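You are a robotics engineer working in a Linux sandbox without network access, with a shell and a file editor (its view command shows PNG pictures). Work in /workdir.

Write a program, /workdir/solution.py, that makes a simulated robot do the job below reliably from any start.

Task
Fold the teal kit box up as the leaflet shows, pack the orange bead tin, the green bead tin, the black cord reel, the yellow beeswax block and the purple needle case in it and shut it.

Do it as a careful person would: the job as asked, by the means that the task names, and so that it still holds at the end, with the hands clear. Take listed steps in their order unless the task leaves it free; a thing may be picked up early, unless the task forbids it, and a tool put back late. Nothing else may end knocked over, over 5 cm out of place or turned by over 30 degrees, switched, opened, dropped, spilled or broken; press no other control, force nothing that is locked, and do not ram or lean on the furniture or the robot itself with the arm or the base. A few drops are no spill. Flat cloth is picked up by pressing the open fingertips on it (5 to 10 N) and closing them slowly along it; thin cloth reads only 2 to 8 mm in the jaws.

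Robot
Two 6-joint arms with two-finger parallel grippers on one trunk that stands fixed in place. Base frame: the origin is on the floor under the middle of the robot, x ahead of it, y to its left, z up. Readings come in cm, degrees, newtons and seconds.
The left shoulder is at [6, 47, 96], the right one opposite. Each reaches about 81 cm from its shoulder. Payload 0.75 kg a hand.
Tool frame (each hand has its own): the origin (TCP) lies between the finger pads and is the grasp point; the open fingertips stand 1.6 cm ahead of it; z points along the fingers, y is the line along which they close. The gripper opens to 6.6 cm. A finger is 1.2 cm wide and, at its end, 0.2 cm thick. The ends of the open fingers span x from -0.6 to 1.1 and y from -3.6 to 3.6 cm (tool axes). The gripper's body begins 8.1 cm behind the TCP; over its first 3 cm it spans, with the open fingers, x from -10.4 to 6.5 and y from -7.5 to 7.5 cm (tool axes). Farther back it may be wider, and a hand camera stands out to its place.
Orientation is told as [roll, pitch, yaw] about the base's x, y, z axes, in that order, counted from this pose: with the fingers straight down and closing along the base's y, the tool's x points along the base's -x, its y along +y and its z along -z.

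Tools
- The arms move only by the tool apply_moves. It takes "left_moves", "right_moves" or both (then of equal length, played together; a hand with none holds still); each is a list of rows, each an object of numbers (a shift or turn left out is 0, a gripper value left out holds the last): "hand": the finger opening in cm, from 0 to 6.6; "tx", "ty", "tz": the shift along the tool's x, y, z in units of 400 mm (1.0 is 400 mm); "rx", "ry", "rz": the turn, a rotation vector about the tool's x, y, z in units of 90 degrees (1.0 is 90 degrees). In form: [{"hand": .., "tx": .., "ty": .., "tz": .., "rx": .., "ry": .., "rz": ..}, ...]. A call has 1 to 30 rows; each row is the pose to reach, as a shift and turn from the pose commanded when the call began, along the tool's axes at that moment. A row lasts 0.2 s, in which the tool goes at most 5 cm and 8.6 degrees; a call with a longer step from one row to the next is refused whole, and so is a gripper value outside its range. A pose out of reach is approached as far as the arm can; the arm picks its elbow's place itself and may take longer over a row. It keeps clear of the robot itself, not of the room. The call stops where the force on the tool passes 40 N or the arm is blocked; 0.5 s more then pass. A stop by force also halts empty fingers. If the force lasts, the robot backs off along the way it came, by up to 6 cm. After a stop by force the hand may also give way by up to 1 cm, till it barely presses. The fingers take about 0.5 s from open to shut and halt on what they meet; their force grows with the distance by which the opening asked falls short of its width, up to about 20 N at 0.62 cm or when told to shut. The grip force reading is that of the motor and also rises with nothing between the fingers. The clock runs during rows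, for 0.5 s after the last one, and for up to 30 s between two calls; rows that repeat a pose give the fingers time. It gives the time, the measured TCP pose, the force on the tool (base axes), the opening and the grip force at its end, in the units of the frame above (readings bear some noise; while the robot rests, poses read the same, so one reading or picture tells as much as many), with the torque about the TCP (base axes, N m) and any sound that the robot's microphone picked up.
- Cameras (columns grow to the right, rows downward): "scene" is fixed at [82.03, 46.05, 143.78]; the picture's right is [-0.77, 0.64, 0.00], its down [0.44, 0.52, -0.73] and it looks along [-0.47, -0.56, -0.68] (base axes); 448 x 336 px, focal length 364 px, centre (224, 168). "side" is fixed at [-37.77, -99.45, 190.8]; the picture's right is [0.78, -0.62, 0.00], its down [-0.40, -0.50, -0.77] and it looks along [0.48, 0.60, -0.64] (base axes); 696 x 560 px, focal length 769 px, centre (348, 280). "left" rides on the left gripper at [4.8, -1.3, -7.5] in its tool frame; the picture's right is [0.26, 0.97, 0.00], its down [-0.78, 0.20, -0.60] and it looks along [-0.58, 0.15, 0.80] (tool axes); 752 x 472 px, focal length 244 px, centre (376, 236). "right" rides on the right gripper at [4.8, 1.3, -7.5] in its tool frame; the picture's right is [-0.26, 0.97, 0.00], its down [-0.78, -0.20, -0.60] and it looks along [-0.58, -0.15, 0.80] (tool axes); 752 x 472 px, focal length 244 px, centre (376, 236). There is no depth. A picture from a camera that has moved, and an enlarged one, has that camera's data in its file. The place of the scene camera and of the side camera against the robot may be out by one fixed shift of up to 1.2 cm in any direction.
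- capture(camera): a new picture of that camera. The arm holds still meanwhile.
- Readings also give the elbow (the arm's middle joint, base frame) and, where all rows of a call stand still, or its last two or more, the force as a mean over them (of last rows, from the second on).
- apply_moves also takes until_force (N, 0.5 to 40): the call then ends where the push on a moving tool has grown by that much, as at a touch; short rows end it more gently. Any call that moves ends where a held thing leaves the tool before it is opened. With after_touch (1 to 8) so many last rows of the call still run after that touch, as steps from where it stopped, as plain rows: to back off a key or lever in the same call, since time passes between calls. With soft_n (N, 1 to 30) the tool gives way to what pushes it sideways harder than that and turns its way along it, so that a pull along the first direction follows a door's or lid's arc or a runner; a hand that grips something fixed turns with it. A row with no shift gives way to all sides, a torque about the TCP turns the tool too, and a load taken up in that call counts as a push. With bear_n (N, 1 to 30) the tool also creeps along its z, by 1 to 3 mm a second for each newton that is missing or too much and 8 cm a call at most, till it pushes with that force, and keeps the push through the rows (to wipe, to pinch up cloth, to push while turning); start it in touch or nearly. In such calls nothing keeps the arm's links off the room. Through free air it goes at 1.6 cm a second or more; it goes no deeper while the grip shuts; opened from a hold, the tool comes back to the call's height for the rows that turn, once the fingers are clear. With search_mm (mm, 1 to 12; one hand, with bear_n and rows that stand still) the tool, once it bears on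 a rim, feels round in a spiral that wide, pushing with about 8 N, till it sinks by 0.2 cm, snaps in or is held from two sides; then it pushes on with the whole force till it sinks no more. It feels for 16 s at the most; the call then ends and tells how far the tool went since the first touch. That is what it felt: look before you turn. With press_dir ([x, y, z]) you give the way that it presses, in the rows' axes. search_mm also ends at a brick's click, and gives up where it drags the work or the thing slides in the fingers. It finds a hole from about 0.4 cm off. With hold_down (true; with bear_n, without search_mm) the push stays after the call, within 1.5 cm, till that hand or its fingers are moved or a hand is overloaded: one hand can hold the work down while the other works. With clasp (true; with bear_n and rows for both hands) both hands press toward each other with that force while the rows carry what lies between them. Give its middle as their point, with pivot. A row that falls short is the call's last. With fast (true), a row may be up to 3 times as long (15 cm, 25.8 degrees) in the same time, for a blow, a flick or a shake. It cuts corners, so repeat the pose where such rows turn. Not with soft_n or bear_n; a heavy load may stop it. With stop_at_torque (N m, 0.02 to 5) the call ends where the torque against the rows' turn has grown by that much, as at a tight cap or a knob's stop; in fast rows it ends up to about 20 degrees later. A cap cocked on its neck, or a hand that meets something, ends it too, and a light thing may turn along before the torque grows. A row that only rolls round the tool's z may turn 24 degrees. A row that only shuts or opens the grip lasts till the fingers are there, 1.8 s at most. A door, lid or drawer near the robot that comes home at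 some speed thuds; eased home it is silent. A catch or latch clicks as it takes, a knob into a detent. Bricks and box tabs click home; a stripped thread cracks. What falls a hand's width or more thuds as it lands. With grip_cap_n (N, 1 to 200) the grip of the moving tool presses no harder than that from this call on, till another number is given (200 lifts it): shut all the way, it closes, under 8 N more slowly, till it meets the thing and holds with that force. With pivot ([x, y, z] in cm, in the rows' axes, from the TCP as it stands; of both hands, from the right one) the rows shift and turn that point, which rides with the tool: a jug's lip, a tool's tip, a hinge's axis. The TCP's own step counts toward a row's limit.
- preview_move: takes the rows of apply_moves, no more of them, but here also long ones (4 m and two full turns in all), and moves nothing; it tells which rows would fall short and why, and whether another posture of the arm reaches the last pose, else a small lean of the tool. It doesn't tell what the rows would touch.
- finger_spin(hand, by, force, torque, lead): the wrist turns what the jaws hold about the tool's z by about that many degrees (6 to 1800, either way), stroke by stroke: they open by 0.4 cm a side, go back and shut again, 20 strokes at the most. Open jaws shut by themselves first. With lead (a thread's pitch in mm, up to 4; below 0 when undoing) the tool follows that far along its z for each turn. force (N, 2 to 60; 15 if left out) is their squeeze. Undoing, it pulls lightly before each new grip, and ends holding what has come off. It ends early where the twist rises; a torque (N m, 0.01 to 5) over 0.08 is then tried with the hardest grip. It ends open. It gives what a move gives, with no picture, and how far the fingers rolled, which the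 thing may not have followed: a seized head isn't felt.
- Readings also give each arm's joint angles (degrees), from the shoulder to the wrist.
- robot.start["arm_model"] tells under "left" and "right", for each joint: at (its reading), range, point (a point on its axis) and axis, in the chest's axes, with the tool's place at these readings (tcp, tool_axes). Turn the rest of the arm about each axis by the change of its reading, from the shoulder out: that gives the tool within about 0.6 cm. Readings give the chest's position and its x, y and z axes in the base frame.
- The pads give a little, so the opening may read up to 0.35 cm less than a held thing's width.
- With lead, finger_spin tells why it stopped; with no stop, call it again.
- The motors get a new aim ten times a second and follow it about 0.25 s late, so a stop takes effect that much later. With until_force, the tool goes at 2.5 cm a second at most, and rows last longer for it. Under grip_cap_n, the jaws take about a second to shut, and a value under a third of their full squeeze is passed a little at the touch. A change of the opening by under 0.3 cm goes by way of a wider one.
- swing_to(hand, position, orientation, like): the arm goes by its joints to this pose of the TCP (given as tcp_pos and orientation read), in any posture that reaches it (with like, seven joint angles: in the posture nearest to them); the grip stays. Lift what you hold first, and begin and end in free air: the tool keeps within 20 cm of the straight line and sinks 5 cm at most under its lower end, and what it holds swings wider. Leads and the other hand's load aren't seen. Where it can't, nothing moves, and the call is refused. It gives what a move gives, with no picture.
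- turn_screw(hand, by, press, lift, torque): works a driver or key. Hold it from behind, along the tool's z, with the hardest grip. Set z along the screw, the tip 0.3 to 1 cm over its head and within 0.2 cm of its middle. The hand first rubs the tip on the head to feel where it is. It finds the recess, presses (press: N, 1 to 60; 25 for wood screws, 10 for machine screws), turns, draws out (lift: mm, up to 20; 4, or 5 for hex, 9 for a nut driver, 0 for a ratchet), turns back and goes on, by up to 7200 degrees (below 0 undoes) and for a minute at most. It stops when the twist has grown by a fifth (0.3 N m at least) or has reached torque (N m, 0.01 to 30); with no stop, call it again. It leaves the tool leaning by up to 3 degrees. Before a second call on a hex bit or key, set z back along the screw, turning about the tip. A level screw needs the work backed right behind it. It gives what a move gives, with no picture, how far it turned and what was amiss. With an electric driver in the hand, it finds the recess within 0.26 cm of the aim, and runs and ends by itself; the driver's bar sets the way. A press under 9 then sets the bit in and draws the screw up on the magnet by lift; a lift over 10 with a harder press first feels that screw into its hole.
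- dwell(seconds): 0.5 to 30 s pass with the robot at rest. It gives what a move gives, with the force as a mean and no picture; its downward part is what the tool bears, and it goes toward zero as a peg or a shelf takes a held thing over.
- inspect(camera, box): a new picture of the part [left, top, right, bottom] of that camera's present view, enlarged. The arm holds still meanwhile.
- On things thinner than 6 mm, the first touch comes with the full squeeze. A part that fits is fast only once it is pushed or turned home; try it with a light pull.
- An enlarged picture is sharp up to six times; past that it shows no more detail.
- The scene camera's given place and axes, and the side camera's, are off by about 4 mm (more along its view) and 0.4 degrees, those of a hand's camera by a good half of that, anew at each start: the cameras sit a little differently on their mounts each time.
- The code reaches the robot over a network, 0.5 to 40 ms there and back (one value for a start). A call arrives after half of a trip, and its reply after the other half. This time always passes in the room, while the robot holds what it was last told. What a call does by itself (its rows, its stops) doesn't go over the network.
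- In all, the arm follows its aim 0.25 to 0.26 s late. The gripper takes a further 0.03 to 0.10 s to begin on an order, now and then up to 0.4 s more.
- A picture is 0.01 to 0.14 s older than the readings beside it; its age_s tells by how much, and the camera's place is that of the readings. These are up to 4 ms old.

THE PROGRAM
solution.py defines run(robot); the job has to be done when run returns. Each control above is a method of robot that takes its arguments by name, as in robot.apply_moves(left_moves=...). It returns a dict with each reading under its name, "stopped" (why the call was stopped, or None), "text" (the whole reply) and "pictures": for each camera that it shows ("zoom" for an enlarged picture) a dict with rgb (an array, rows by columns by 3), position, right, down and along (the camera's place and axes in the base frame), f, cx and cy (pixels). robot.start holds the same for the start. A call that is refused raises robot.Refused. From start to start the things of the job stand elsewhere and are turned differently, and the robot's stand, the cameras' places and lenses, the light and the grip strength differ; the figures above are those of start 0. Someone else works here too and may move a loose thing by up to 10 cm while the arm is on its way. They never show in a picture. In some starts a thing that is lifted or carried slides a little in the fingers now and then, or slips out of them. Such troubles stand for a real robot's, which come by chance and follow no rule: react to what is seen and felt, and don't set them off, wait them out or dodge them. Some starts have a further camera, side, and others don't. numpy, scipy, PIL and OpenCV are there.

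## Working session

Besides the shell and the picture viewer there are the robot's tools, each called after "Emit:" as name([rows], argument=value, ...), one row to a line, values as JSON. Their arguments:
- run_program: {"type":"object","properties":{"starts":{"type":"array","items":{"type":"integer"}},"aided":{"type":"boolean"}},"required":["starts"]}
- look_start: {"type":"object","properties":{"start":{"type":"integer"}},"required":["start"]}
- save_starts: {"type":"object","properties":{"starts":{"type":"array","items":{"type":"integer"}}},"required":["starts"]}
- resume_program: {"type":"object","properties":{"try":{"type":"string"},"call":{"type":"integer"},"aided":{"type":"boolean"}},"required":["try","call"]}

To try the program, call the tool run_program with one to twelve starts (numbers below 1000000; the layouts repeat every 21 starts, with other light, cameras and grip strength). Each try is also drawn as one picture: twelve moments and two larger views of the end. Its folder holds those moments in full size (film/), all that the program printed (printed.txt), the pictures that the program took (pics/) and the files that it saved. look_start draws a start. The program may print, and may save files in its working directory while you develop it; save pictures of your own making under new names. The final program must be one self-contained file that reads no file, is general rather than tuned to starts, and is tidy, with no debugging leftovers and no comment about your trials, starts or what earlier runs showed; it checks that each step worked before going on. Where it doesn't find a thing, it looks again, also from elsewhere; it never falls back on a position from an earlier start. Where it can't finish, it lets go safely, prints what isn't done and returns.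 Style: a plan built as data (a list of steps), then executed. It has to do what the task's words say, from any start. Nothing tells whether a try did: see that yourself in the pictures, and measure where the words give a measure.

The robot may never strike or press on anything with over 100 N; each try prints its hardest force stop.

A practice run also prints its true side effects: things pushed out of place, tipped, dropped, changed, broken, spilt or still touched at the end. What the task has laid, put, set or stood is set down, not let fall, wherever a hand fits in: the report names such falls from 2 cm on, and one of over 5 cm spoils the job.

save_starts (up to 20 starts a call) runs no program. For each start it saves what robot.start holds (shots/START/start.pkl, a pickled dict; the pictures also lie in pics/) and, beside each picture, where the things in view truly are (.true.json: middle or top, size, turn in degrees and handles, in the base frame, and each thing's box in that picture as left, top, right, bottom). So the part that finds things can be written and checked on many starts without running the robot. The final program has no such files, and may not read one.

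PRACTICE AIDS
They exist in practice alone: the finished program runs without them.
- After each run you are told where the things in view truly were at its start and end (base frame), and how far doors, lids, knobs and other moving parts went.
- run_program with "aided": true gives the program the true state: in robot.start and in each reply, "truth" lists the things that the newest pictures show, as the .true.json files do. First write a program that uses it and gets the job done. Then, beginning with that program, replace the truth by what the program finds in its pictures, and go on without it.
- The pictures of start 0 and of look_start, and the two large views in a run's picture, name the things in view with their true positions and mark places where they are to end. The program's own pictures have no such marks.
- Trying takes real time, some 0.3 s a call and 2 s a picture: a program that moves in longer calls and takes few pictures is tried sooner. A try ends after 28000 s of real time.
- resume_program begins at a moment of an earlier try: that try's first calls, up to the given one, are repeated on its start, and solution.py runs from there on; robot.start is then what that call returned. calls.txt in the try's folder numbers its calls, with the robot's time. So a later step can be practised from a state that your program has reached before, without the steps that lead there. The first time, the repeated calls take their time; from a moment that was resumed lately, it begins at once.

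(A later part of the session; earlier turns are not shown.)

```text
truly, parts that move: teal kit box left back ear turns from 90 (shut) to 0 (open) degrees: 0 at the start, -20.4 to 172 on the way, 89.8 at the end; teal kit box back wall turns from 90 (shut) to 0 (open) degrees: -0 at the start, -0.4 to 87.3 on the way, 87.3 at the end; teal kit box left lid wing turns from 90 (shut) to 0 (open) degrees: 0 at the start, 0 to 172 on the way, 99.2 at the end; teal kit box lid turns from 90 (shut) to 0 (open) degrees: -0 at the start, -0.4 to 94.9 on the way, 94.9 at the end; teal kit box left side turns from 90 (shut) to 0 (open) degrees: 0 at the start, 0 to 143.2 on the way, 89.6 at the end; teal kit box lid flap turns from 90 (shut) to 0 (open) degrees: 0 at the start, 0 to 132 on the way, 84.6 at the end; teal kit box right back ear turns from 90 (shut) to 0 (open) degrees: 0 at the start, -22.9 to 172 on the way, 90.9 at the end; teal kit box right lid wing turns from 90 (shut) to 0 (open) degrees: 0 at the start, 0 to 172 on the way, 96.3 at the end
! RS21 ! RS39 ! RS69 ! RS81 ! LS27 ! LS67 ! LS81 ! LS84 ! RS85 ! LF78 ! RF76 ! LB78 ! RB80 ! WT-4 ! WT-2 ! WT-5 ! WT10 ! WT26 ! WT59 ! FW32 ! IW96 ! LB104 ! RB104 ! LW35 ! LW69 ! LW100 ! RW37 ! RW69 ! RW97 ! FL30 ! FL68 ! BW36 ! yellow- ! yellow+ ! purple- ! purple+ ! ! orange- ! orange+ ! green+ ! black- ! black+ ! LID92 | calls 942 t 1589 real 1428 cpu 45

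start 91: the program ran to its end; ended at 1475 s after 888 calls; force stops 0; side effects: none; picture: runs/107_start91/film.png
truly, at the start (base frame, cm): teal kit box middle [50.3, 28.5, 74.1], turned 75.0 degrees; orange bead tin middle [44.3, 11.1, 75.0], turned -147.0 degrees; teal kit box inside top [50.2, 28.5, 74.3], turned 75.0 degrees; green bead tin middle [57.3, -2.7, 75.0], turned 27.0 degrees; black cord reel middle [39.3, 1.5, 75.1], turned -9.0 degrees; yellow beeswax block middle [42.0, -4.3, 74.9], turned -70.0 degrees; purple needle case middle [29.5, 1.0, 74.8], turned -76.0 degrees; teal kit box left back ear middle [39.3, 20.2, 74.1], turned to 0.0 degrees (shut 90.0, open 0.0); teal kit box left lid wing middle [31.5, 23.4, 74.1], turned to 0.0 degrees (shut 90.0, open 0.0); teal kit box back wall middle [42.0, 30.7, 74.1], turned to -0.0 degrees (shut 90.0, open 0.0); teal kit box lid middle [34.2, 32.8, 74.1], turned to 0.0 degrees (shut 90.0, open 0.0); teal kit box left side middle [47.6, 18.0, 74.1], turned to 0.0 degrees (shut 90.0, open 0.0); teal kit box lid flap middle [26.9, 34.7, 74.1], turned to 0.0 degrees (shut 90.0, open 0.0); teal kit box right lid wing middle [36.5, 42.3, 74.1], turned to 0.0 degrees (shut 90.0, open 0.0); teal kit box right back ear middle [44.9, 41.1, 74.1], turned to 0.0 degrees (shut 90.0, open 0.0); teal kit box left front ear middle [56.0, 15.8, 74.1], turned to 0.0 degrees (shut 90.0, open 0.0)
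truly, at the end (base frame, cm): teal kit box middle [38.8, 16.1, 74.1], turned -10.0 degrees; orange bead tin middle [34.6, 19.5, 75.3], turned -45.0 degrees; teal kit box inside top [38.8, 16.3, 74.3], turned -10.0 degrees; green bead tin middle [43.2, 16.9, 75.3], turned 62.0 degrees; black cord reel middle [39.0, 19.0, 75.4], turned -3.0 degrees; yellow beeswax block middle [34.8, 15.0, 75.2], turned -10.0 degrees; purple needle case middle [42.1, 13.5, 75.1], turned 170.0 degrees; teal kit box back wall middle [40.0, 22.5, 76.3], turned to 87.6 degrees (shut 90.0, open 0.0); teal kit box lid middle [38.9, 16.8, 78.1], turned to 95.6 degrees (shut 90.0, open 0.0); teal kit box right back ear middle [45.9, 20.9, 76.2], turned to 92.6 degrees (shut 90.0, open 0.0); teal kit box left back ear middle [33.7, 23.2, 76.3], turned to 91.9 degrees (shut 90.0, open 0.0); teal kit box right lid wing middle [46.6, 15.2, 76.6], turned to 103.1 degrees (shut 90.0, open 0.0); teal kit box left lid wing middle [31.1, 18.1, 76.5], turned to 99.2 degrees (shut 90.0, open 0.0); teal kit box right side middle [47.2, 14.6, 76.3], turned to 91.0 degrees (shut 90.0, open 0.0); teal kit box left side middle [30.3, 17.7, 76.3], turned to 89.9 degrees (shut 90.0, open 0.0); teal kit box wall top middle [37.7, 10.1, 78.4], turned to 94.5 degrees (shut 90.0, open 0.0)
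truly, parts that move: teal kit box left back ear turns from 90 (shut) to 0 (open) degrees: 0 at the start, -27.9 to 172 on the way, 91.9 at the end; teal kit box left lid wing turns from 90 (shut) to 0 (open) degrees: 0 at the start, 0 to 172 on the way, 99.2 at the end; teal kit box back wall turns from 90 (shut) to 0 (open) degrees: -0 at the start, -0.2 to 87.6 on the way, 87.6 at the end; teal kit box lid turns from 90 (shut) to 0 (open) degrees: 0 at the start, -0.6 to 95.6 on the way, 95.6 at the end; teal kit box left side turns from 90 (shut) to 0 (open) degrees: 0 at the start, 0 to 146.6 on the way, 89.9 at the end; teal kit box lid flap turns from 90 (shut) to 0 (open) degrees: 0 at the start, 0 to 138.7 on the way, 83.9 at the end; teal kit box right lid wing turns from 90 (shut) to 0 (open) degrees: 0 at the start, 0 to 172 on the way, 103.1 at the end; teal kit box right back ear turns from 90 (shut) to 0 (open) degrees: 0 at the start, -30.9 to 172 on the way, 92.6 at the end
! LS25 ! LS68 ! LS83 ! RS29 ! RS68 ! RS65 ! RS87 ! LF80 ! RF79 ! LB78 ! RB80 ! WT13 ! WT33 ! WT67 ! FW32 ! IW96 ! LB103 ! RB104 ! LW41 ! LW68 ! LW99 ! RW38 ! RW69 ! RW84 ! RW103 ! FL47 ! FL67 ! ! BW-1 ! BW36 ! yellow+ ! ! purple- ! purple+ ! orange+ ! green+ ! black+ ! LID92 | calls 888 t 1475 real 1298 cpu 39
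```

```bash
cd /workdir && grep -n -i 'orange' runs/107_start20/log.txt | cut -c1-260 | head -60; ls runs/107_start20
```

```text
386:# orange bead tin call 719 t=1200
393:! Broke off work on the orange bead tin: the orange bead tin isn't in the hand.
395:! Worked on the orange bead tin.
calls.txt
ck_1035.pkl
ck_1070.pkl
ck_1123.pkl
ck_1158.pkl
ck_121.pkl
ck_1216.pkl
ck_131.pkl
ck_143.pkl
ck_156.pkl
ck_166.pkl
ck_175.pkl
ck_193.pkl
ck_202.pkl
ck_222.pkl
ck_237.pkl
ck_249.pkl
ck_284.pkl
ck_330.pkl
ck_389.pkl
ck_399.pkl
ck_413.pkl
ck_42.pkl
ck_478.pkl
ck_488.pkl
ck_500.pkl
ck_524.pkl
ck_534.pkl
ck_546.pkl
ck_567.pkl
ck_577.pkl
ck_62.pkl
ck_678.pkl
ck_698.pkl
ck_719.pkl
ck_72.pkl
ck_743.pkl
ck_763.pkl
ck_782.pkl
ck_84.pkl
ck_846.pkl
ck_881.pkl
ck_943.pkl
ck_97.pkl
ck_978.pkl
film
film.png
log.txt
map.png
pics
printed.txt
r1001.png
r1021.png
r1084.png
r1103.png
r1181.png
r1202.png
r796.png
r815.png
r824.png
r891.png
r910.png
r921.png
solution.py
```

```bash
cd /workdir && cat src/e_job.py
```

```text
# ---------------------------------------------------------------- where the box can stand

GRID = np.mgrid[28:59:2, -2:47:2, -180:180:10]
PLACES = GRID.reshape(3, -1).T.astype(float)
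PARKS = {'left': Way(np.array([28.0, 48, 108]), FINGERS_DOWN, ZERO),
         'right': Way(np.array([30.0, -46, 108]), FINGERS_DOWN, ZERO)}


def grid_links():
    """Pairs of neighbouring places, and how far the card shifts and turns between them."""
    cells, links = np.indices(GRID.shape[1:]).reshape(3, -1).T, []
    for step in np.mgrid[-1:2, -1:2, -1:2].reshape(3, -1).T[14:]:
        ends = cells + step
        ends[:, 2] %= GRID.shape[3]
        keep = np.flatnonzero(np.all((ends >= 0) & (ends < GRID.shape[1:]), 1))
        links.append((keep, np.ravel_multi_index(ends[keep].T, GRID.shape[1:]), np.tile(step * [2, 2, 2.5], (len(keep), 1))))
    return [np.concatenate(part) for part in zip(*links)]


LINKS = grid_links()


BALANCE, SLUGGISHNESS = np.array([0, 4.5]), 170
WORKPLACE = np.array([38.0, 12.0])
LEANS = (0, -12, 12, -24, 24, -35, 35, -43, 43)


def side_pinches(box, lean):
    """Ways to pinch a raised side of the box at the origin, with the hand leaning along it."""
    spots = {sign: along_card((2.8, box[side + ' side']), face=0) for side, sign in zip(SIDES, (-1, 1)) if box[side + ' side'] > 45}
    return [Way(on_table(((8.65 + spot[0]) * sign, 1), spot[1]), turn(X * lean) @ aim_tool(-UP, X * flip), grip=0)
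            for sign, spot in spots.items() for flip in (1, -1)]


def handles(box):
    """Upright ways to take hold of the box at the origin: pinching a raised side, or pressing on the flat card."""
    pinches = side_pinches(box, 0)
    spots = [BALANCE] + [(10.7 * sign, y) for side, sign in zip(SIDES, (-1, 1)) if box[side + ' side'] < 8 for y in (-8.6, 8.4)]
    return pinches + [Way(on_table(spot, CARD), aim_tool(-UP, Y * flip), grip=0.8)
                      for spot in spots for flip in (1, -1) if len(pinches) < 4]


def trailing(hold):
    """The links that flat card follows when it is dragged by one spot, and so trails behind it."""
    first, _, step = LINKS
    spot, spin = hold.point[:2], np.radians(step[:, 2] * 4)
    lever = spot - BALANCE
    arm = (lever @ [1, 1j]) * np.exp(1j * (np.radians(PLACES[first, 2]) + spin / 2))
    swing = np.imag(np.conj(arm) * (step[:, :2] @ [1, 1j])) + spin * (lever @ spot)
    return abs(swing / (lever @ lever + SLUGGISHNESS) - spin) < 0.035


# ---------------------------------------------------------------- the job

class Job:
    """What is known about the box, the things and the room, and the moves that all tasks share."""

    def __init__(self, robot):
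        self.robot, self.room = robot, Room()
        self.left, self.right = self.arms = Arm(robot, 'left'), Arm(robot, 'right')
        self.left.other, self.right.other = self.right, self.left
        self.box, self.things, self.views, self.maps = None, {}, [], {}
        self.parked, self.stuck, self.astray, self.held_at = set(), set(), set(), []
        self.active = self.left

    def note(self, *values):
        pass

    # ------------------------------------------------------------ getting about

    def travel(self, arm, way, alone=True):
        """Goes by the joints to a waypoint in free air, over the lowest arch that clears everything."""
        other = arm.other
        if alone and other.side not in self.parked:
            self.travel(other, PARKS[other.side], alone=False)
            self.parked.add(other.side)
        self.parked.discard(arm.side)
        self.active = arm
        first, last, routes = arm.joints, inverse(arm.side, way.tcp, way.rot)[0], []
        for before, after in ((0, 0), (0, 7), (7, 0), (7, 7), (0, 16), (16, 0), (16, 16), (28, 28)):
            corners = [first, first - np.radians(before) * np.eye(6)[1], last - np.radians(after) * np.eye(6)[1], last]
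            poses = [forward(arm.side, q)[:2] for q in densify(corners, 0.16)]
            room = self.room.clearance(arm.side, *map(np.array, zip(*poses)), self.box)
            spare = min(0, room.min() - min(2, room[0], room[-1]) + 0.3)
            routes.append((spare, [corners[i] for i, lift in ((1, before), (2, after)) if lift]))
            if spare == 0:
                break
        for q in max(routes, key=lambda route: route[0])[1]:
            arm.swing(Way(*forward(arm.side, q)[:2], ZERO))
        arm.swing(way._replace(grip=None, force=ZERO))

    def let_go(self):
        """Opens both hands where they are and draws them back clear of the box, the steadying one last."""
        top = self.box.points(EDGES)[:, 2].max() - TABLE if self.box else 0
        for arm in self.arms:
            for _ in range(2 * (arm.side not in self.parked)):
                try:
                    arm.rise(arm.way.point[2] - TABLE + 1.2)
                    arm.move(arm.way.shifted(-5 * arm.way.rot[:, 2]))
                    arm.rise(max(12, top + 4))
                    break
                except Trouble:
                    continue

    # ------------------------------------------------------------ looking

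    def shoot(self, arm, points=None):
        if arm.width < WIDE - 0.2:
            arm.move(arm.way.opened(WIDE), hold=1)
        if points is None:
            return View(self.robot.capture(camera=arm.side)['pictures'][arm.side], arm)
        return View(self.robot.inspect(camera=arm.side, box=zoom_box(arm, points))['pictures']['zoom'], arm)

    def visit(self, lookouts, score):
        """Goes to the best lookout that the arm finds a way to."""
        for _ in range(4):
            best = score.argmax()
            try:
                self.travel(lookouts.arm, lookouts.way(best))
                return best
            except Trouble:
                score = score - 9 * (norm(lookouts.joints - lookouts.joints[best], axis=1) < 0.5)
        raise Trouble(f'the {lookouts.arm.side} hand gets to no place to look from')

    def scan(self, arm, area, views, count):
        """Adds pictures until each point of an area has been seen twice from nearby, or for `count` times."""
        spots = area[np.linspace(0, len(area) - 1, 9).astype(int)]
        lookouts = Lookouts(arm, self.room, self.box, spots, (32, 42), (0, 22))
        sees = lookouts.sees(area) & (norm(area - lookouts.eyes[:, None], axis=2) < 48)
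        for _ in range(count):
            seen = sum((np.isfinite(view.colours(area[None])[0, :, 0]) & (norm(area - view.eye, axis=1) < 48)
                        for view in views), np.zeros(len(area)))
            gain = sees @ np.clip(2 - seen, 0, 2) ** 2 / len(area)
            if gain.max() < 0.04:
                break
            self.visit(lookouts, gain - 0.02 * lookouts.effort)
            views.append(self.shoot(arm))

    @staticmethod
    def match_blank(guesses, view):
        """The best fit of the flat blank to one picture whose camera may be well off."""
        fits = []
        for guess in guesses:
            box = refine(guess, [view], guess.state, FLAT_DOUBT, (2.5, 1.6, 0.8, 0.4, 0.2, 0.15), wobble=LOOSE_CAMERA)[0]
            found, due = agreement(box, [view])
            fits.append((found.sum() - 0.4 * due.sum(), found.sum() / max(due.sum(), 60), box, view.match(box, 0.15)))
            view.wobble = np.zeros(6)
            view.pose_camera()
        return max(fits, key=lambda fit: fit[0])[1:]

    def find_blank(self):
        """Finds the flat blank, from high above the table."""
        area = grid_points((22, -10), (11, 15), 4, 0).reshape(-1, 3)
        lookouts = Lookouts(self.left, self.room, None, [on_table((43, y)) for y in (6, 16, 26)], (48,), (0, 15, 25))
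        score = lookouts.sees(area).mean(1) - 0.1 * lookouts.effort
        for _ in range(5):
            used = self.visit(lookouts, score)
            view, scene = self.shoot(self.left), View(self.robot.capture(camera='scene')['pictures']['scene'])
            guesses = search(Box([42, 18] + [0] * (STATE - 2)), [view, scene], 20)
            share, box, match = self.match_blank([fine for guess in guesses for fine in search(guess, [view], 4, 0)], view)
            if share > 0.65:
                return box, match
            score -= 0.5 * (norm(lookouts.joints - lookouts.joints[used], axis=1) < 1)
        raise Trouble("the flat box isn't to be seen")

    def calibrate(self):
        """Learns the arms' zero errors and the cameras' seats from varied pictures of the blank."""
        self.box, first = self.find_blank()
        matches, points = [first], self.box.points(EDGES[::12])
        spots = [self.box.at(x, y) for x, y in ((0, 5), (-9, -6), (9, -6), (-8, 17), (8, 17))]
        for arm, distances, slants in ((self.left, (22, 30), (0, 20, 35)), (self.right, (24, 32, 42), (0, 20, 35, 50))):
            lookouts = Lookouts(arm, self.room, self.box, spots, distances, slants)
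            worth = lookouts.sees(points).mean(1) / norm(lookouts.eyes - points.mean(0), axis=1)
            novelty, chosen = np.full(len(worth), 2.0), []
            for _ in range(7):
                chosen.append((worth * novelty).argmax())
                novelty = np.minimum(novelty, norm((lookouts.joints - lookouts.joints[chosen[-1]]) * [2, 2, 2, 1.3, 1.6, 0.6], axis=1))
            for i in sorted(chosen, key=lambda i: -lookouts.joints[i, 5] * np.sign(arm.joints[5])):
                self.visit(lookouts, -norm(lookouts.joints - lookouts.joints[i], axis=1))
                view = self.shoot(arm)
                share, _, match = self.match_blank(search(self.box, [view], 8, 10), view)
                matches += [match] * int(share > 0.6)
            if sum(match.view.arm is arm for match in matches) < 3:
                raise Trouble(f"the {arm.side} hand's camera doesn't make out the box")
        for scale in (3, 1, 0.3, 0.08):
            self.box = adjust(self.box, matches, self.box.state, FLAT_DOUBT, scale, arms=self.arms)[0]
        for arm in self.arms:
            arm.take_stock()
        self.views = [match.view for match in matches]

    def survey(self):
        """Calibrates, maps the table and finds the five things."""
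        self.calibrate()
        self.scan(self.right, grid_points((25, -26), (11, 11), 4, 0).reshape(-1, 3), self.views, 4)
        self.scan(self.left, grid_points((28, 18), (12, 10), 4, 0).reshape(-1, 3), self.views, 2)
        self.room.chart(self.views, self.box)
        self.spot(THINGS, self.views)
        for thing in THINGS:
            if thing not in self.things:
                self.seek(thing)
        self.room.rightmost = min(place[1] for place in self.things.values())

    def spot(self, things, views, slack=0):
        """Tells which of these things show in the pictures, and notes where if they are more than `slack` off."""
        top = TopView(views, MAP_POINTS + UP * 1.9, self.room.bare(self.box))
        spots = {thing: spot for thing in things if (spot := spot_thing(thing, top, self.room.usable)) is not None}
        for thing, spot in spots.items():
            if norm(spot - self.things.get(thing, ZERO)[:2]) > slack:
                like = top.like(thing) * (norm(top.points[..., :2] - spot, axis=2) < thing.radius + 0.3)
                offsets = (top.points[..., :2] - spot) @ [1, 1j]
                self.things[thing] = np.array([*spot, np.degrees(np.angle(np.sum(like * offsets ** 2))) / 2])
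        return list(spots)

    def seek(self, thing):
        """Looks for a thing round where it was last seen, then all over the table."""
        last_seen = [place[:2] for other, place in self.things.items() if other is thing]
        for middle in last_seen + [(42, -10), (42, 12), (42, 32), (38, 52)]:
            views = []
            area = grid_points(np.subtract(middle, 16), (9, 9), 4, 0).reshape(-1, 3)
            self.scan(self.left if middle[1] > 5 else self.right, area[(area[:, 0] > 22) & (area[:, 0] < 66)], views, 3)
            if views and self.spot([thing], views):
                return
        raise Trouble(f"the {thing.name} isn't to be found")

    def look(self, expected=None, looks=1):
        """Fits the model to new pictures; the creases that were worked on may be far from what is expected."""
        expected = expected or {}
        prior = self.box.folded(expected)
        for _ in range(3):
            if self.look_near(prior, list(expected), looks):
                return
            views = [self.views[-1], View(self.robot.capture(camera='scene')['pictures']['scene'])]
            guesses = [fine for guess in search(prior, views, 24, count=4) for fine in search(guess, views[:1], 4, 10, 1)]
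            fits = [fit_box(guess, views[:1], self.doubt(guess, list(expected)))[0] for guess in guesses]
            prior = prior.moved(max(fits, key=lambda fit: merit(fit, views[:1])).place)
        raise Trouble("the box can't be made out")

    @staticmethod
    def doubt(box, worked, bent=3):
        """How far each part of the state may be off."""
        doubt = {name: bent if box[name] > 20 else 3 if abs(box[name]) > 0.5 or bent > 3 else 0.05 for name in NAMES[1:]}
        doubt.update({name: (40, 9)[name == 'inner wall'] for name in worked})
        if box['front wall'] > UPRIGHT:
            doubt.update({name: 1 for name in LOCKED if name != 'front wall' or name not in worked})
        return np.array([3, 3, 10, *doubt.values()], float)

    def look_near(self, prior, worked, looks):
        """Takes pictures of where the box should be until the model fits them; False if it never does."""
        moved = CARRIED[EDGE_PANEL][:, [NAMES.index(name) for name in worked]].any(1)
        outline, focus = prior.points(EDGES[::10]), prior.points(EDGES[moved | ~moved.any()][::4])
        lookouts = Lookouts(self.left, self.room, prior, [outline.mean(0), (outline.mean(0) + focus.mean(0)) / 2], (30, 37), (0, 17, 32))
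        score = (lookouts.sees(outline).mean(1) + lookouts.sees(focus).mean(1) - 0.07 * lookouts.effort
                 - 0.006 * norm(lookouts.eyes - focus.mean(0), axis=1) - 0.5 * lookouts.sights[:, 2])
        self.views = []
        for count in range(4):
            used = self.visit(lookouts, score)
            score -= 0.6 * (lookouts.sights @ lookouts.sights[used] > cos(26))
            self.views = self.views[-2:] + [self.shoot(self.left, outline if count < 2 else None)]
            fits = [fit_box(prior, self.views, self.doubt(prior, worked))]
            if fits[0][2] < 0.8:
                fits += [fit_box(guess, self.views, self.doubt(prior, worked, (3, 9)[count > 1]))
                         for start in [prior] + [self.box] * (count > 0) for guess in search(start, self.views, 12, 30, 1)]
            box, spread, share = max(fits, key=lambda fit: merit(fit[0], self.views))
            self.note('look', count, share, spread[[SLOT[name] for name in worked]])
            sharp = all(spread[SLOT[name]] < 1.2 + 2 * count for name in worked if name in SEEN_WELL)
            if share > 0.8 - 0.07 * count and sharp and count + 1 >= looks:
                self.update(box.folded(LOCKED) if box['front wall'] > UPRIGHT else box)
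< truncated lines 270-344 >
...(box.place).point) < 1.5 for by, point in self.held_at)
                fresh += starts[-1:] if in_vain < 2 else []
        if not starts:
            raise Trouble('the box is out of reach')
        first, last, cost = (np.concatenate(part) for part in zip(*links))
        graph = sparse.csr_matrix((cost, (first, last)), shape=(count * (len(holds) + 1),) * 2)
        costs, sources, _ = csgraph.dijkstra(graph, False, fresh or starts, return_predecessors=True, min_only=True)
        worth, still = np.zeros(count), np.ones(count, bool)
        for i, task in enumerate(tasks[:7]):
            if task not in self.maps:
                self.maps[task] = np.minimum(self.fitness(task, box, PLACES).max(0), self.room.gap_at(box, PLACES) + 0.5)
            still &= self.maps[task] > (1.2 if i else 0.8)
            worth += still * (22 + 3 * np.minimum(self.maps[task], 3)) * bool(task.course(box, 1))
            box = box.folded(task.outcome)
        worth += (14 * np.minimum(self.maps[tasks[0]], 3) - 3 * toll - 18 * self.crowding(self.workspace(tasks[0]), PLACES)
                  - 1e4 * (self.maps[tasks[0]] <= 0.35) - 900 * (self.maps[tasks[0]] <= 0.8))
        totals = costs - np.tile(worth, len(holds) + 1)
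        nodes = [totals.argmin()]
        if totals[nodes[0]] > 5e3:
            raise Trouble(f'there is no room to work on the {tasks[0].name}')
        while sources[nodes[0]] >= 0:
            nodes.insert(0, sources[nodes[0]])
        self.note('route', PLACES[nodes[-1] % count], self.maps[tasks[0]][nodes[-1] % count], costs[nodes[-1]], len({node // count for node in nodes}))
        holds_used, cells = np.divmod(nodes, count)
        return *holds[holds_used[0]], PLACES[cells[np.cumprod(holds_used == holds_used[0]) > 0]], PLACES[cells]

    def slide(self, arm, hold, places):
        """Slides the box through places."""
        first = hold.placed(self.box.place)
        path = [hold.placed(place) for place in places[min(1, len(places) - 1):]]
        self.held_at.append((arm, first.point))
        self.travel(arm, first.shifted(UP * 7))
        if hold.grip:
            arm.settle(first.shifted(UP * 1.2), within=0.3, tries=1)
            arm.move(first, step=0.5)
            arm.bear(first, press=7, hold=3)
            arm.bear(*path, press=7, hold=3)
            self.note('dragged', hold.point[:2], places[-1], path[-1].point - arm.where().point)
            arm.bear(path[-1].shifted((path[-1].point - arm.where().point) * [1, 1, 0]), press=7, hold=3)
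            arm.way = arm.where()
        else:
            arm.move(first.shifted(UP * 4).opened(4.5), first.opened(4.5), hold=1)
            arm.move(first, hold=2)
            if arm.width < 0.08:
                return arm.rise(9)
            arm.move(*[way.shifted(UP * 0.15) for way in [first] + path], angle=7)
            arm.move(path[-1], hold=1)
            arm.move(path[-1].opened(4.5), hold=1)
        arm.rise(9)
        self.update(self.box.moved(places[-1]))

    def clear_away(self, task, places):
        """Puts aside what is in the way of the box at these places and of the task at the last; tells if anything was."""
        card, workspace = self.box.moved(ZERO).points(FACES), self.workspace(task)
        uses = [(card, place) for place in places[2:]] + [(workspace, places[-1])]
        blocking = {thing: None for points, place in uses for thing, gap in self.gaps(points, place[None]).items() if gap < 0.9}
        taken = np.concatenate([points @ turn(UP * place[2]).T + place * [1, 1, 0] for points, place in [(card, self.box.place)] + uses])
        for thing in blocking:
            if thing in self.stuck:
                raise Trouble(f"the {thing.name} is in the box's way")
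            spots = self.free_spots(thing, taken)
            spots[:, 3] += 0.5 * abs(norm(spots[:, :2] - WORKPLACE, axis=1) - task.ASIDE)
            self.note('aside', thing.name, len(spots))
            if not self.transfer(thing, spots, 0):
                self.stuck.add(thing)
        return bool(blocking)

    def make_ready(self, tasks):
        """Brings the box to a place where the first task can be done, and tells how to do it there."""
        task, self.stuck = tasks[0], set()
        for _ in range(14):
            if not self.ready(task):
                arm, hold, stretch, route = self.choose_route(tasks)
                if not self.clear_away(task, route):
                    self.slide(arm, hold, stretch)
                    self.stuck = set()
            elif not self.clear_away(task, self.box.place[None]):
                self.held_at = []
                return task.choices[self.fitness(task, self.box, self.box.place[None]).argmax()]
            self.look()
        raise Trouble(f"the box doesn't get to a place for the {task.name}")

    # ------------------------------------------------------------ moving the things

    def free_spots(self, thing, taken):
        """Places on the table for a thing, as rows of x, y, direction and cost."""
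        spots = grid_points((29, self.room.rightmost), (13, int((66 - self.room.rightmost) / 2.5)), 2.5, 0).reshape(-1, 3)
        others = np.array([on_table(place) for other, place in self.things.items() if other is not thing])
        room = np.minimum.reduce([distance_to(spots, taken) - 1, distance_to(spots, others) - 1.5,
                                  lookup(self.room.to_clutter, spots) - 1]) - thing.radius
        return np.array([(x, y, angle, -min(spare, 4)) for (x, y, _), spare in zip(spots, room) if spare > 1.5
                         for angle in range(0, 360, 45)]).reshape(-1, 4)

    def onward(self, thing, spots, slots):
        """For each spot, the leeway with which a hand could take a thing on from there to one of its slots."""
        best = np.full(len(spots), -9.0)
        for arm in self.arms:
            for closing, lean in ((closing, lean) for closing in (90, 270) for lean in LEANS):
                ways = [thing.grasp(closing, lean).shifted(UP * height) for height in (0, 7)]
                at_slot = self.room.leeway_at(arm.side, ways, slots).max()
                best = np.maximum(best, np.minimum(at_slot, self.room.leeway_at(arm.side, ways, spots)))
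        return best.reshape(-1, 8).max(1).repeat(8) if thing.round else best

    def grasps(self, thing, arm):
        """Ways to grasp the thing where it lies, for the thing at the origin, each with its cost."""
        place, card, options = self.things[thing], KDTree(np.vstack([self.box.points(EDGES), self.box.points(FACES)])), []
        others = [(spot[:2], other.radius * 0.9) for other, spot in self.things.items() if other is not thing]
        for closing in range(0, 360, 15) if thing.round else (0, 65, 90, 115, 180, 245, 270, 295):
            for lean in LEANS:
                way = thing.grasp(closing, lean)
                spare = self.room.leeway_at(arm.side, [way, way.shifted(UP * 7)], place[None], TRUNK_FRONT)[0]
                if spare > 0.4:
                    fingers = way.placed(place).tcp + finger_backs(way.grip) @ way.placed(place).rot.T
                    room = min(card.query(fingers)[0].min() - 0.5, *[norm(fingers[:4, :2] - at, axis=1).min() - radius for at, radius in others])
                    awkward = closing % 180 != 90 and not thing.round
                    wall_between = card.query(np.linspace(fingers[4], fingers[6], 9))[0].min() < 1.1
                    options.append((abs(lean) / 8 + 4 * awkward + 3 * (abs(lean) > 40) + 30 * wall_between
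                                    - min(spare, 2.5) - 4 * min(room, 1.2), closing, way))
        return options

    def low_path(self, arm, thing, first, last):
        """Waypoints, bowed round the shoulder, on which a held thing just clears the table, the other things and the card."""
        others = [(*place[:2], TABLE + 2.5, other.radius) for other, place in self.things.items() if other is not thing]
        obstacles = np.vstack([np.pad(self.box.points(EDGES), ((0, 0), (0, 1))), others])
        path = [first] + between(first, last, 2, 6)
        spokes = np.array([way.point - SHOULDER[arm.side] for way in path]) * [1, 1, 0]
        radii = norm(spokes, axis=1)
        path = [way.shifted(spoke * max(0, min(radii[0], radii[-1], 30) / radius - 1)) for way, spoke, radius in zip(path, spokes, radii)]
        gaps = norm(np.array([way.point for way in path])[:, None, :2] - obstacles[:, :2], axis=2) - obstacles[:, 3]
        heights = obstacles[:, 2] - TABLE + 0.9 - 1.2 * np.maximum(0, gaps - thing.radius - 1.2)
        return [way.shifted(UP * max(1.3, height)).opened(0) for way, height in zip(path, heights.max(1))]

    def choose_transfer(self, thing, targets, floor):
        """The arm, the grasp and the target for the cheapest way of moving a thing to one of the targets."""
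        options, passable, place = [], [], self.things[thing]
        for arm in self.arms:
            enough = len(options) + (900 if floor else 70)
            for cost, closing, way in sorted(self.grasps(thing, arm), key=lambda option: option[0]):
                if len(options) > enough:
                    break
                places = targets[:, :3] - UP * (closing + 90) * thing.round
                spare = self.room.leeway_at(arm.side, [way, way.shifted(UP * 6)], places)
                costs = cost + targets[:, 3] - np.minimum(spare, 2.5) + abs(wrap(places[:, 2] - place[2])) / 120
                if thing.round or closing % 180 == 90 or not floor:
                    options += [(costs[i] + (arm is self.right), arm, way, places[i]) for i in np.argsort(costs) if spare[i] > 0.4][:6]
        for cost, arm, way, target in sorted(options, key=lambda option: option[0])[:150]:
            path = self.low_path(arm, thing, way.placed(place), way.placed(target))
            height = max(each.point[2] for each in path) - way.point[2]
            room = self.room.clearance(arm.side, np.array([w.tcp for w in path]), np.array([w.rot for w in path]), self.box, 0)
            if room.min() > -0.1 and height < 7.5:
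                passable.append((cost + height, arm, way, target))
                if len(passable) > 11:
                    break
        return min(passable, key=lambda option: option[0])[1:] if passable else None

    def transfer(self, thing, targets, floor):
        """Moves a thing to the best of some targets; False if no hand can get it to any of them."""
        for count in range(5):
            choice = len(targets) and (self.choose_transfer(thing, targets, floor) or self.choose_transfer(thing, targets[::23], floor))
            if not choice:
                return False
            arm, way, target = choice
            before = self.things[thing]
            self.travel(arm, way.placed(before).shifted(UP * 7))
            view = self.shoot(arm)
            seen = measure_thing(thing, view, before[:2], self.room.bare(self.box))
            self.note('measured', arm.side, before, seen, target)
            if seen is None:
                in_view = self.spot([thing], [view])
                if not in_view:
                    self.seek(thing)
                if not (in_view and count):
                    continue
                seen = self.things[thing]
            seen[2] = before[2] + wrap(seen[2] - before[2], 90) * (not thing.round)
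            self.things[thing] = seen
            if norm(seen[:2] - before[:2]) < 1.5 and abs(seen[2] - before[2]) < 20:
                break
        else:
            raise Trouble(f"the {thing.name} can't be made out")
        self.astray.add(thing)
        self.carry(arm, thing, way.placed(self.things[thing]), way.placed(target), floor)
        self.astray.remove(thing)
        self.things[thing] = target.copy()
        return True

    def carry(self, arm, thing, pick, put, floor):
        """Picks a thing up, carries it low and sets it down on a floor."""
        path, put = self.low_path(arm, thing, pick, put), put.shifted(UP * floor)
        arm.settle(pick.shifted(UP * 2.6), within=0.15)
        arm.move(pick, step=1, hold=1)
        arm.move(pick.opened(0), hold=3, grip_cap_n=12)
        width, top = arm.width, np.argmax([way.point[2] for way in path]) + 1
        short = np.clip(arm.where().point[2] - pick.point[2], 0, 0.6)
        path = [way.shifted(UP * short) for way in path]
        for ways in ([], path[:1], path[1:top], path[top:]):
            if ways:
                arm.settle(*ways, within=0.2, tries=2, step=3.3)
            self.note('carry', arm.width, short, arm.where().point - arm.way.point, max([0] + [way.point[2] - pick.point[2] for way in ways]))
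            if not min(thing.width, thing.height) - 0.6 < arm.width < thing.length + 0.6:
                raise Trouble(f"the {thing.name} isn't in the hand")
        arm.move(put.opened(0), step=1, hold=2)
        arm.move(put.opened(width + 0.9), hold=2, grip_cap_n=200)
        arm.move(put.shifted(UP * 6).opened(None))
        arm.rise(10)

    # ------------------------------------------------------------ carrying out the plan

    def attempt(self, tasks):
        """One go at the first of the tasks, and a look at what came of it."""
        task = tasks[0]
        try:
            choice = self.make_ready(tasks)
            expected = task.attempt(self, choice) or {}
        except Trouble as trouble:
            print(f'Broke off work on the {task.name}: {trouble}.')
            self.let_go()
            expected = {}
        self.look({name: expected.get(name, self.box[name]) for name in task.outcome}, task.looks)
        while self.astray:
            self.seek(self.astray.pop())
        task.review(self)
        print(f'Worked on the {task.name}' + ''.join(f'; {name} at {self.box[name]:.0f} degrees' for name in task.outcome) + '.')

    def carry_out(self, tasks, later):
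        """Works on a step's tasks, the handiest first, until all are done."""
        tried = dict.fromkeys(tasks, 0)
        while pending := [task for task in tasks if not task.done(self)]:
            pending.sort(key=lambda task: (tried[task] // task.patience, not tried[task] % task.patience, not self.ready(task)))
            if tried[pending[0]] == pending[0].tries:
                raise Trouble(f"the {pending[0].name} doesn't stay as it should")
            tried[pending[0]] += 1
            self.attempt(pending + later)


FLAT_DOUBT = np.array([20, 20, 30] + [0.01] * (STATE - 3))
LOOSE_CAMERA = np.array([2, 2, 2, 0.06, 0.06, 0.06])
SEEN_WELL = [name for name in NAMES if name not in ('wall top', 'inner wall', 'flap')]


def run(robot):
    job, plan = Job(robot), make_plan()
    try:
        job.survey()
        while plan:
            job.carry_out(plan[0][1], [task for _, tasks in plan[1:] for task in tasks])
            plan.pop(0)
    except Exception as trouble:  # whatever it is, the hands have to let go
        print(f'Stopped, because {trouble}. Not done: ' + '; '.join(text for text, _ in plan) + '.')
        job.let_go()
```

```bash
cd /workdir && sed -n 366,425p runs/107_start20/log.txt | cut -c1-250; grep -n "def inside" -A14 src/e_job.py; grep -n "class Thing" -A50 src/c_room.py | head -130
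```

```text
  689 carry 2.73 0.00 [0.09,-0.0,0.12] 3.40 w2.73 g10 F0/-0 |  @34.7,14.2,-9 t0
  691 carry 2.73 0.00 [-0.01,0.01,0.04] 5.56 w2.73 g10 F-4/0 |  @34.7,14.2,-9 t0
  692 carry 2.73 0.00 [0.05,0.13,0.09] 5.56 w2.73 g11 F-2/-0 |  @34.7,14.2,-9 t0
  698 look 0 0.91 [] w6.61 g0 F-4/1 |  @34.7,14.2,-9 t0
! Worked on the yellow beeswax block.
= est FW90 WT83 IW96 BW36 FL54 LS90 LF90 LB103 LW97 RS90 RF90 RB103 RW99 @34.5,14.1,-9
= tru FW89 WT94 IW85 BW36 FL54 LS90 LF90 LB102 LW97 RS92 RF90 RB103 RW100 @34.7,14.2,-9 t0
  698 end w6.61 g0 F-4/1 |  @34.7,14.2,-9 t0
# purple needle case call 698 t=1176
  700 measured left [56.5,7.25,135.0] [56.48,7.17,135.0] [37.15,11.64,171.23] w6.61 g0 F1/-0 |  @34.7,14.2,-9 t0
  706 carry 1.93 0.34 [0.31,-0.1,0.34] 0 w1.93 g10 F2/-1 |  @34.7,14.2,-9 t0
  708 carry 1.93 0.34 [-0.14,0.01,-0.05] 1.64 w1.93 g11 F-3/0 |  @34.7,14.2,-9 t0
  710 carry 1.93 0.34 [-0.11,-0.03,0.05] 5.90 w1.93 g11 F-5/1 |  @34.7,14.2,-9 t0
  711 carry 1.93 0.34 [-0.01,-0.01,0.12] 5.90 w1.93 g10 F-4/-0 |  @34.7,14.2,-9 t0
  717 look 0 0.78 [] w6.61 g0 F2/-0 |  @34.7,14.2,-9 t0
  719 look 1 0.83 [] w6.61 g0 F-4/-0 |  @34.7,14.2,-9 t0
! Worked on the purple needle case.
= est FW90 WT83 IW96 BW35 FL55 LS90 LF90 LB103 LW97 RS90 RF90 RB102 RW99 @34.5,13.8,-9
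= tru FW89 WT94 IW85 BW36 FL54 LS90 LF90 LB102 LW97 RS92 RF90 RB103 RW100 @34.7,14.2,-9 t0
  719 end w6.61 g0 F-4/-0 |  @34.7,14.2,-9 t0
# orange bead tin call 719 t=1200
  721 measured left [51.05,-0.25,60.7] [51.88,-0.24,153.43] [30.36,16.69,-353.86] w6.61 g0 F1/0 |  @34.7,14.2,-9 t0
  724 carry 3.60 0.25 [0.23,-0.07,0.25] 0 w3.60 g10 F2/-0 |  @34.7,14.2,-9 t0
  726 carry 3.60 0.25 [0.09,0.14,-0.06] 1.55 w3.60 g11 F-5/0 |  @34.7,14.2,-9 t0
  727 carry 3.60 0.25 [-0.09,0.17,-0.01] 5.81 w3.60 g11 F-4/0 |  @34.7,14.2,-9 t0
  STOP stopped in row 9 (left hand): the held thing left the tool; the commanded pose is now the measured one
  730 carry 0.00 0.25 [-0.1,0.02,-0.08] 5.81 w0.00 g3 F3/1 |  @34.7,14.2,-9 t0
! Broke off work on the orange bead tin: the orange bead tin isn't in the hand.
  735 look 0 0.93 [] w6.61 g0 F-6/-1 |  @34.7,14.2,-9 t0
! Worked on the orange bead tin.
= est FW90 WT83 IW96 BW35 FL55 LS90 LF90 LB104 LW97 RS90 RF90 RB104 RW99 @34.6,14.0,-9
= tru FW89 WT94 IW85 BW36 FL54 LS90 LF90 LB102 LW97 RS92 RF90 RB103 RW100 @34.7,14.2,-9 t0
  743 end w6.61 g0 F-0/2 |  @34.7,14.2,-9 t0
# green bead tin call 743 t=1229
  746 measured left [36.5,2.25,-60.0] [37.2,2.25,180.0] [39.33,15.53,-23.59] w6.61 g0 F1/4 |  @34.7,14.2,-9 t0
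  750 carry 3.57 0.00 [-0.12,0.34,-0.45] 0 w3.57 g11 F4/1 |  @34.7,14.2,-9 t0
  751 carry 3.57 0.00 [0.05,-0.0,-0.05] 3.40 w3.57 g11 F-4/1 |  @34.7,14.2,-9 t0
  754 carry 3.57 0.00 [-0.01,-0.06,-0.18] 5.56 w3.57 g11 F0/1 |  @34.7,14.2,-9 t0
  757 carry 3.57 0.00 [-0.25,-0.12,-0.06] 5.56 w3.57 g11 F-2/0 |  @34.7,14.2,-9 t0
  763 look 0 0.84 [] w6.58 g0 F-4/0 |  @34.7,14.2,-9 t0
! Worked on the green bead tin.
= est FW90 WT83 IW96 BW36 FL54 LS90 LF90 LB103 LW98 RS90 RF90 RB103 RW99 @34.6,14.1,-9
= tru FW89 WT94 IW85 BW36 FL54 LS90 LF90 LB102 LW97 RS92 RF90 RB103 RW100 @34.7,14.2,-9 t0
  763 end w6.58 g0 F-4/0 |  @34.7,14.2,-9 t0
# black cord reel call 763 t=1255
  765 measured left [41.5,2.25,75.0] [41.5,2.05,180.0] [34.98,16.54,-233.53] w6.58 g0 F0/0 |  @34.7,14.2,-9 t0
  771 carry 2.62 0.00 [0.05,0.28,-0.26] 0 w2.62 g11 F2/0 |  @34.7,14.2,-9 t0
  774 carry 2.62 0.00 [-0.13,-0.03,-0.08] 3.44 w2.62 g11 F-4/1 |  @34.7,14.2,-9 t0
  775 carry 2.62 0.00 [-0.13,0.04,0.02] 5.56 w2.62 g11 F-2/1 |  @34.7,14.2,-9 t0
  776 carry 2.62 0.00 [-0.09,-0.06,0.15] 5.56 w2.62 g11 F-4/0 |  @34.7,14.2,-9 t0
  782 look 0 0.85 [] w6.61 g0 F-4/0 |  @34.7,14.2,-9 t0
! Worked on the black cord reel.
= est FW90 WT83 IW96 BW35 FL54 LS90 LF90 LB103 LW97 RS90 RF90 RB103 RW99 @34.4,14.0,-9
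= tru FW89 WT94 IW85 BW36 FL54 LS90 LF90 LB102 LW97 RS92 RF90 RB103 RW100 @34.7,14.2,-9 t0
  782 end w6.61 g0 F-4/0 |  @34.7,14.2,-9 t0
# lid call 782 t=1278
  790 hold [-0.31,-0.25,-0.35] 18.90 w3.53 g0 F19/1 | BW36 LID-0 FL54 @34.7,14.2,-9 t0
  796 over [[-5.14,18.35],[-0.39,13.76]] w6.61 g0 F0/19 | BW36 LID6 FL54 @34.7,14.2,-8 t0
  800 bend [[-2.95,16.99],[-0.29,13.97]] w4.03 g0 F-6/18 | BW36 LID6 FL71 @34.7,14.2,-8 t0
  802 bend [[-3.33,16.78],[-0.29,14.14]] w4.03 g0 F-3/18 | BW36 LID7 FL76 @34.7,14.2,-8 t0
284:    def inside(self, thing):
285-        x, y, _ = (on_table(self.things[thing]) - self.box.origin) @ self.box.axes
286-        return abs(x) < 7.3 and -4.4 < y < 4.8 and self.box['front wall'] > UPRIGHT
287-
288-    def gaps(self, points, places):
289-        """How far each loose thing is from the low ones of these points, at each place of the box."""
290-        points, axes = points[points[:, 2] < TABLE + 3], turn(places[:, 2:] * UP)
291-        return {thing: distance_to(np.einsum('ni,nij->nj', on_table(self.things[thing]) - places * [1, 1, 0], axes), points)
292-                - thing.radius for thing in self.loose_things()}
293-
294-    def crowding(self, points, places):
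295-        """What it costs that these points come near the loose things, at each place of the box."""
296-        return sum((np.clip(4 - gap, 0, 3) / 3 + (gap < 1.5) * (1 + 40 * (thing in self.stuck))
297-                    for thing, gap in self.gaps(points, places).items()), np.zeros(len(places)))
298-
5:class Thing(NamedTuple):
6-    """Its hue and vividness are the angle and length of its tint; the slot is its place in the box.
7-
8-    `fallen` is how much lighter than the table the colourless side is that it shows once it has fallen over.
9-    """
10-    name: str
11-    length: float
12-    width: float
13-    height: float
14-    hue: tuple
15-    vivid: tuple
16-    slot: tuple
17-    fallen: tuple = (0, 0)
18-
19-    @property
20-    def round(self):
21-        return self.length == self.width
22-
23-    @property
24-    def radius(self):
25-        return self.length / 2 if self.round else np.hypot(self.length, self.width) / 2
26-
27-    def grasp(self, closing, lean):
28-        """The hand round this thing at the origin, closing in a direction and leaning across it."""
29-        rot = turn(level(closing) * lean) @ aim_tool(-UP, level(closing))
30-        span = self.width if self.round else np.interp(abs(cos(closing)), [0, 1], [self.width, self.length])
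31-        return Way(on_table(ZERO, 0.55 + 0.6 * abs(sin(lean))), rot, grip=min(WIDE, span + 2))
32-
33-
34-THINGS = [Thing('yellow beeswax block', 4.0, 2.8, 1.8, (-79, 12), (0.45, 3), (-3.7, -2.0, 0)),
35-          Thing('purple needle case', 5.8, 2.0, 1.7, (66, 20), (0.25, 3), (3.0, -2.0, 0)),
36-          Thing('orange bead tin', 3.7, 3.7, 2.0, (-22, 20), (0.3, 3), (-4.5, 2.2, 90), (0.12, 3)),
37-          Thing('green bead tin', 3.7, 3.7, 2.0, (-153, 14), (0.3, 3), (4.5, 2.2, 90), (0.12, 3)),
38-          Thing('black cord reel', 3.0, 3.0, 2.2, (-50, 15), (0.13, 0.4), (0, 2.5, 0), (-3, -0.7))]
39-WHITE_TINT = -0.04 + 0.16j
40-
41-
42-def grid_points(corner, shape, cell, height):
43-    xs, ys = np.mgrid[:shape[0], :shape[1]] * cell
44-    return np.dstack([xs + corner[0], ys + corner[1], np.full(shape, TABLE + height)])
45-
46-
47-class TopView:
48-    """Pictures merged into one from straight above, in colours relative to the bare table's."""
49-
50-    def __init__(self, views, points, bare):
51-        layers = [np.full(points.shape, np.nan)]
52-        for view in views:
53-            table = view.colours(bare[None])[0]
54-            table = table[table[:, 0] > 0.78 * table[:, 1]]  # neither out of view nor behind the box
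55-            if len(table) > 15:
```

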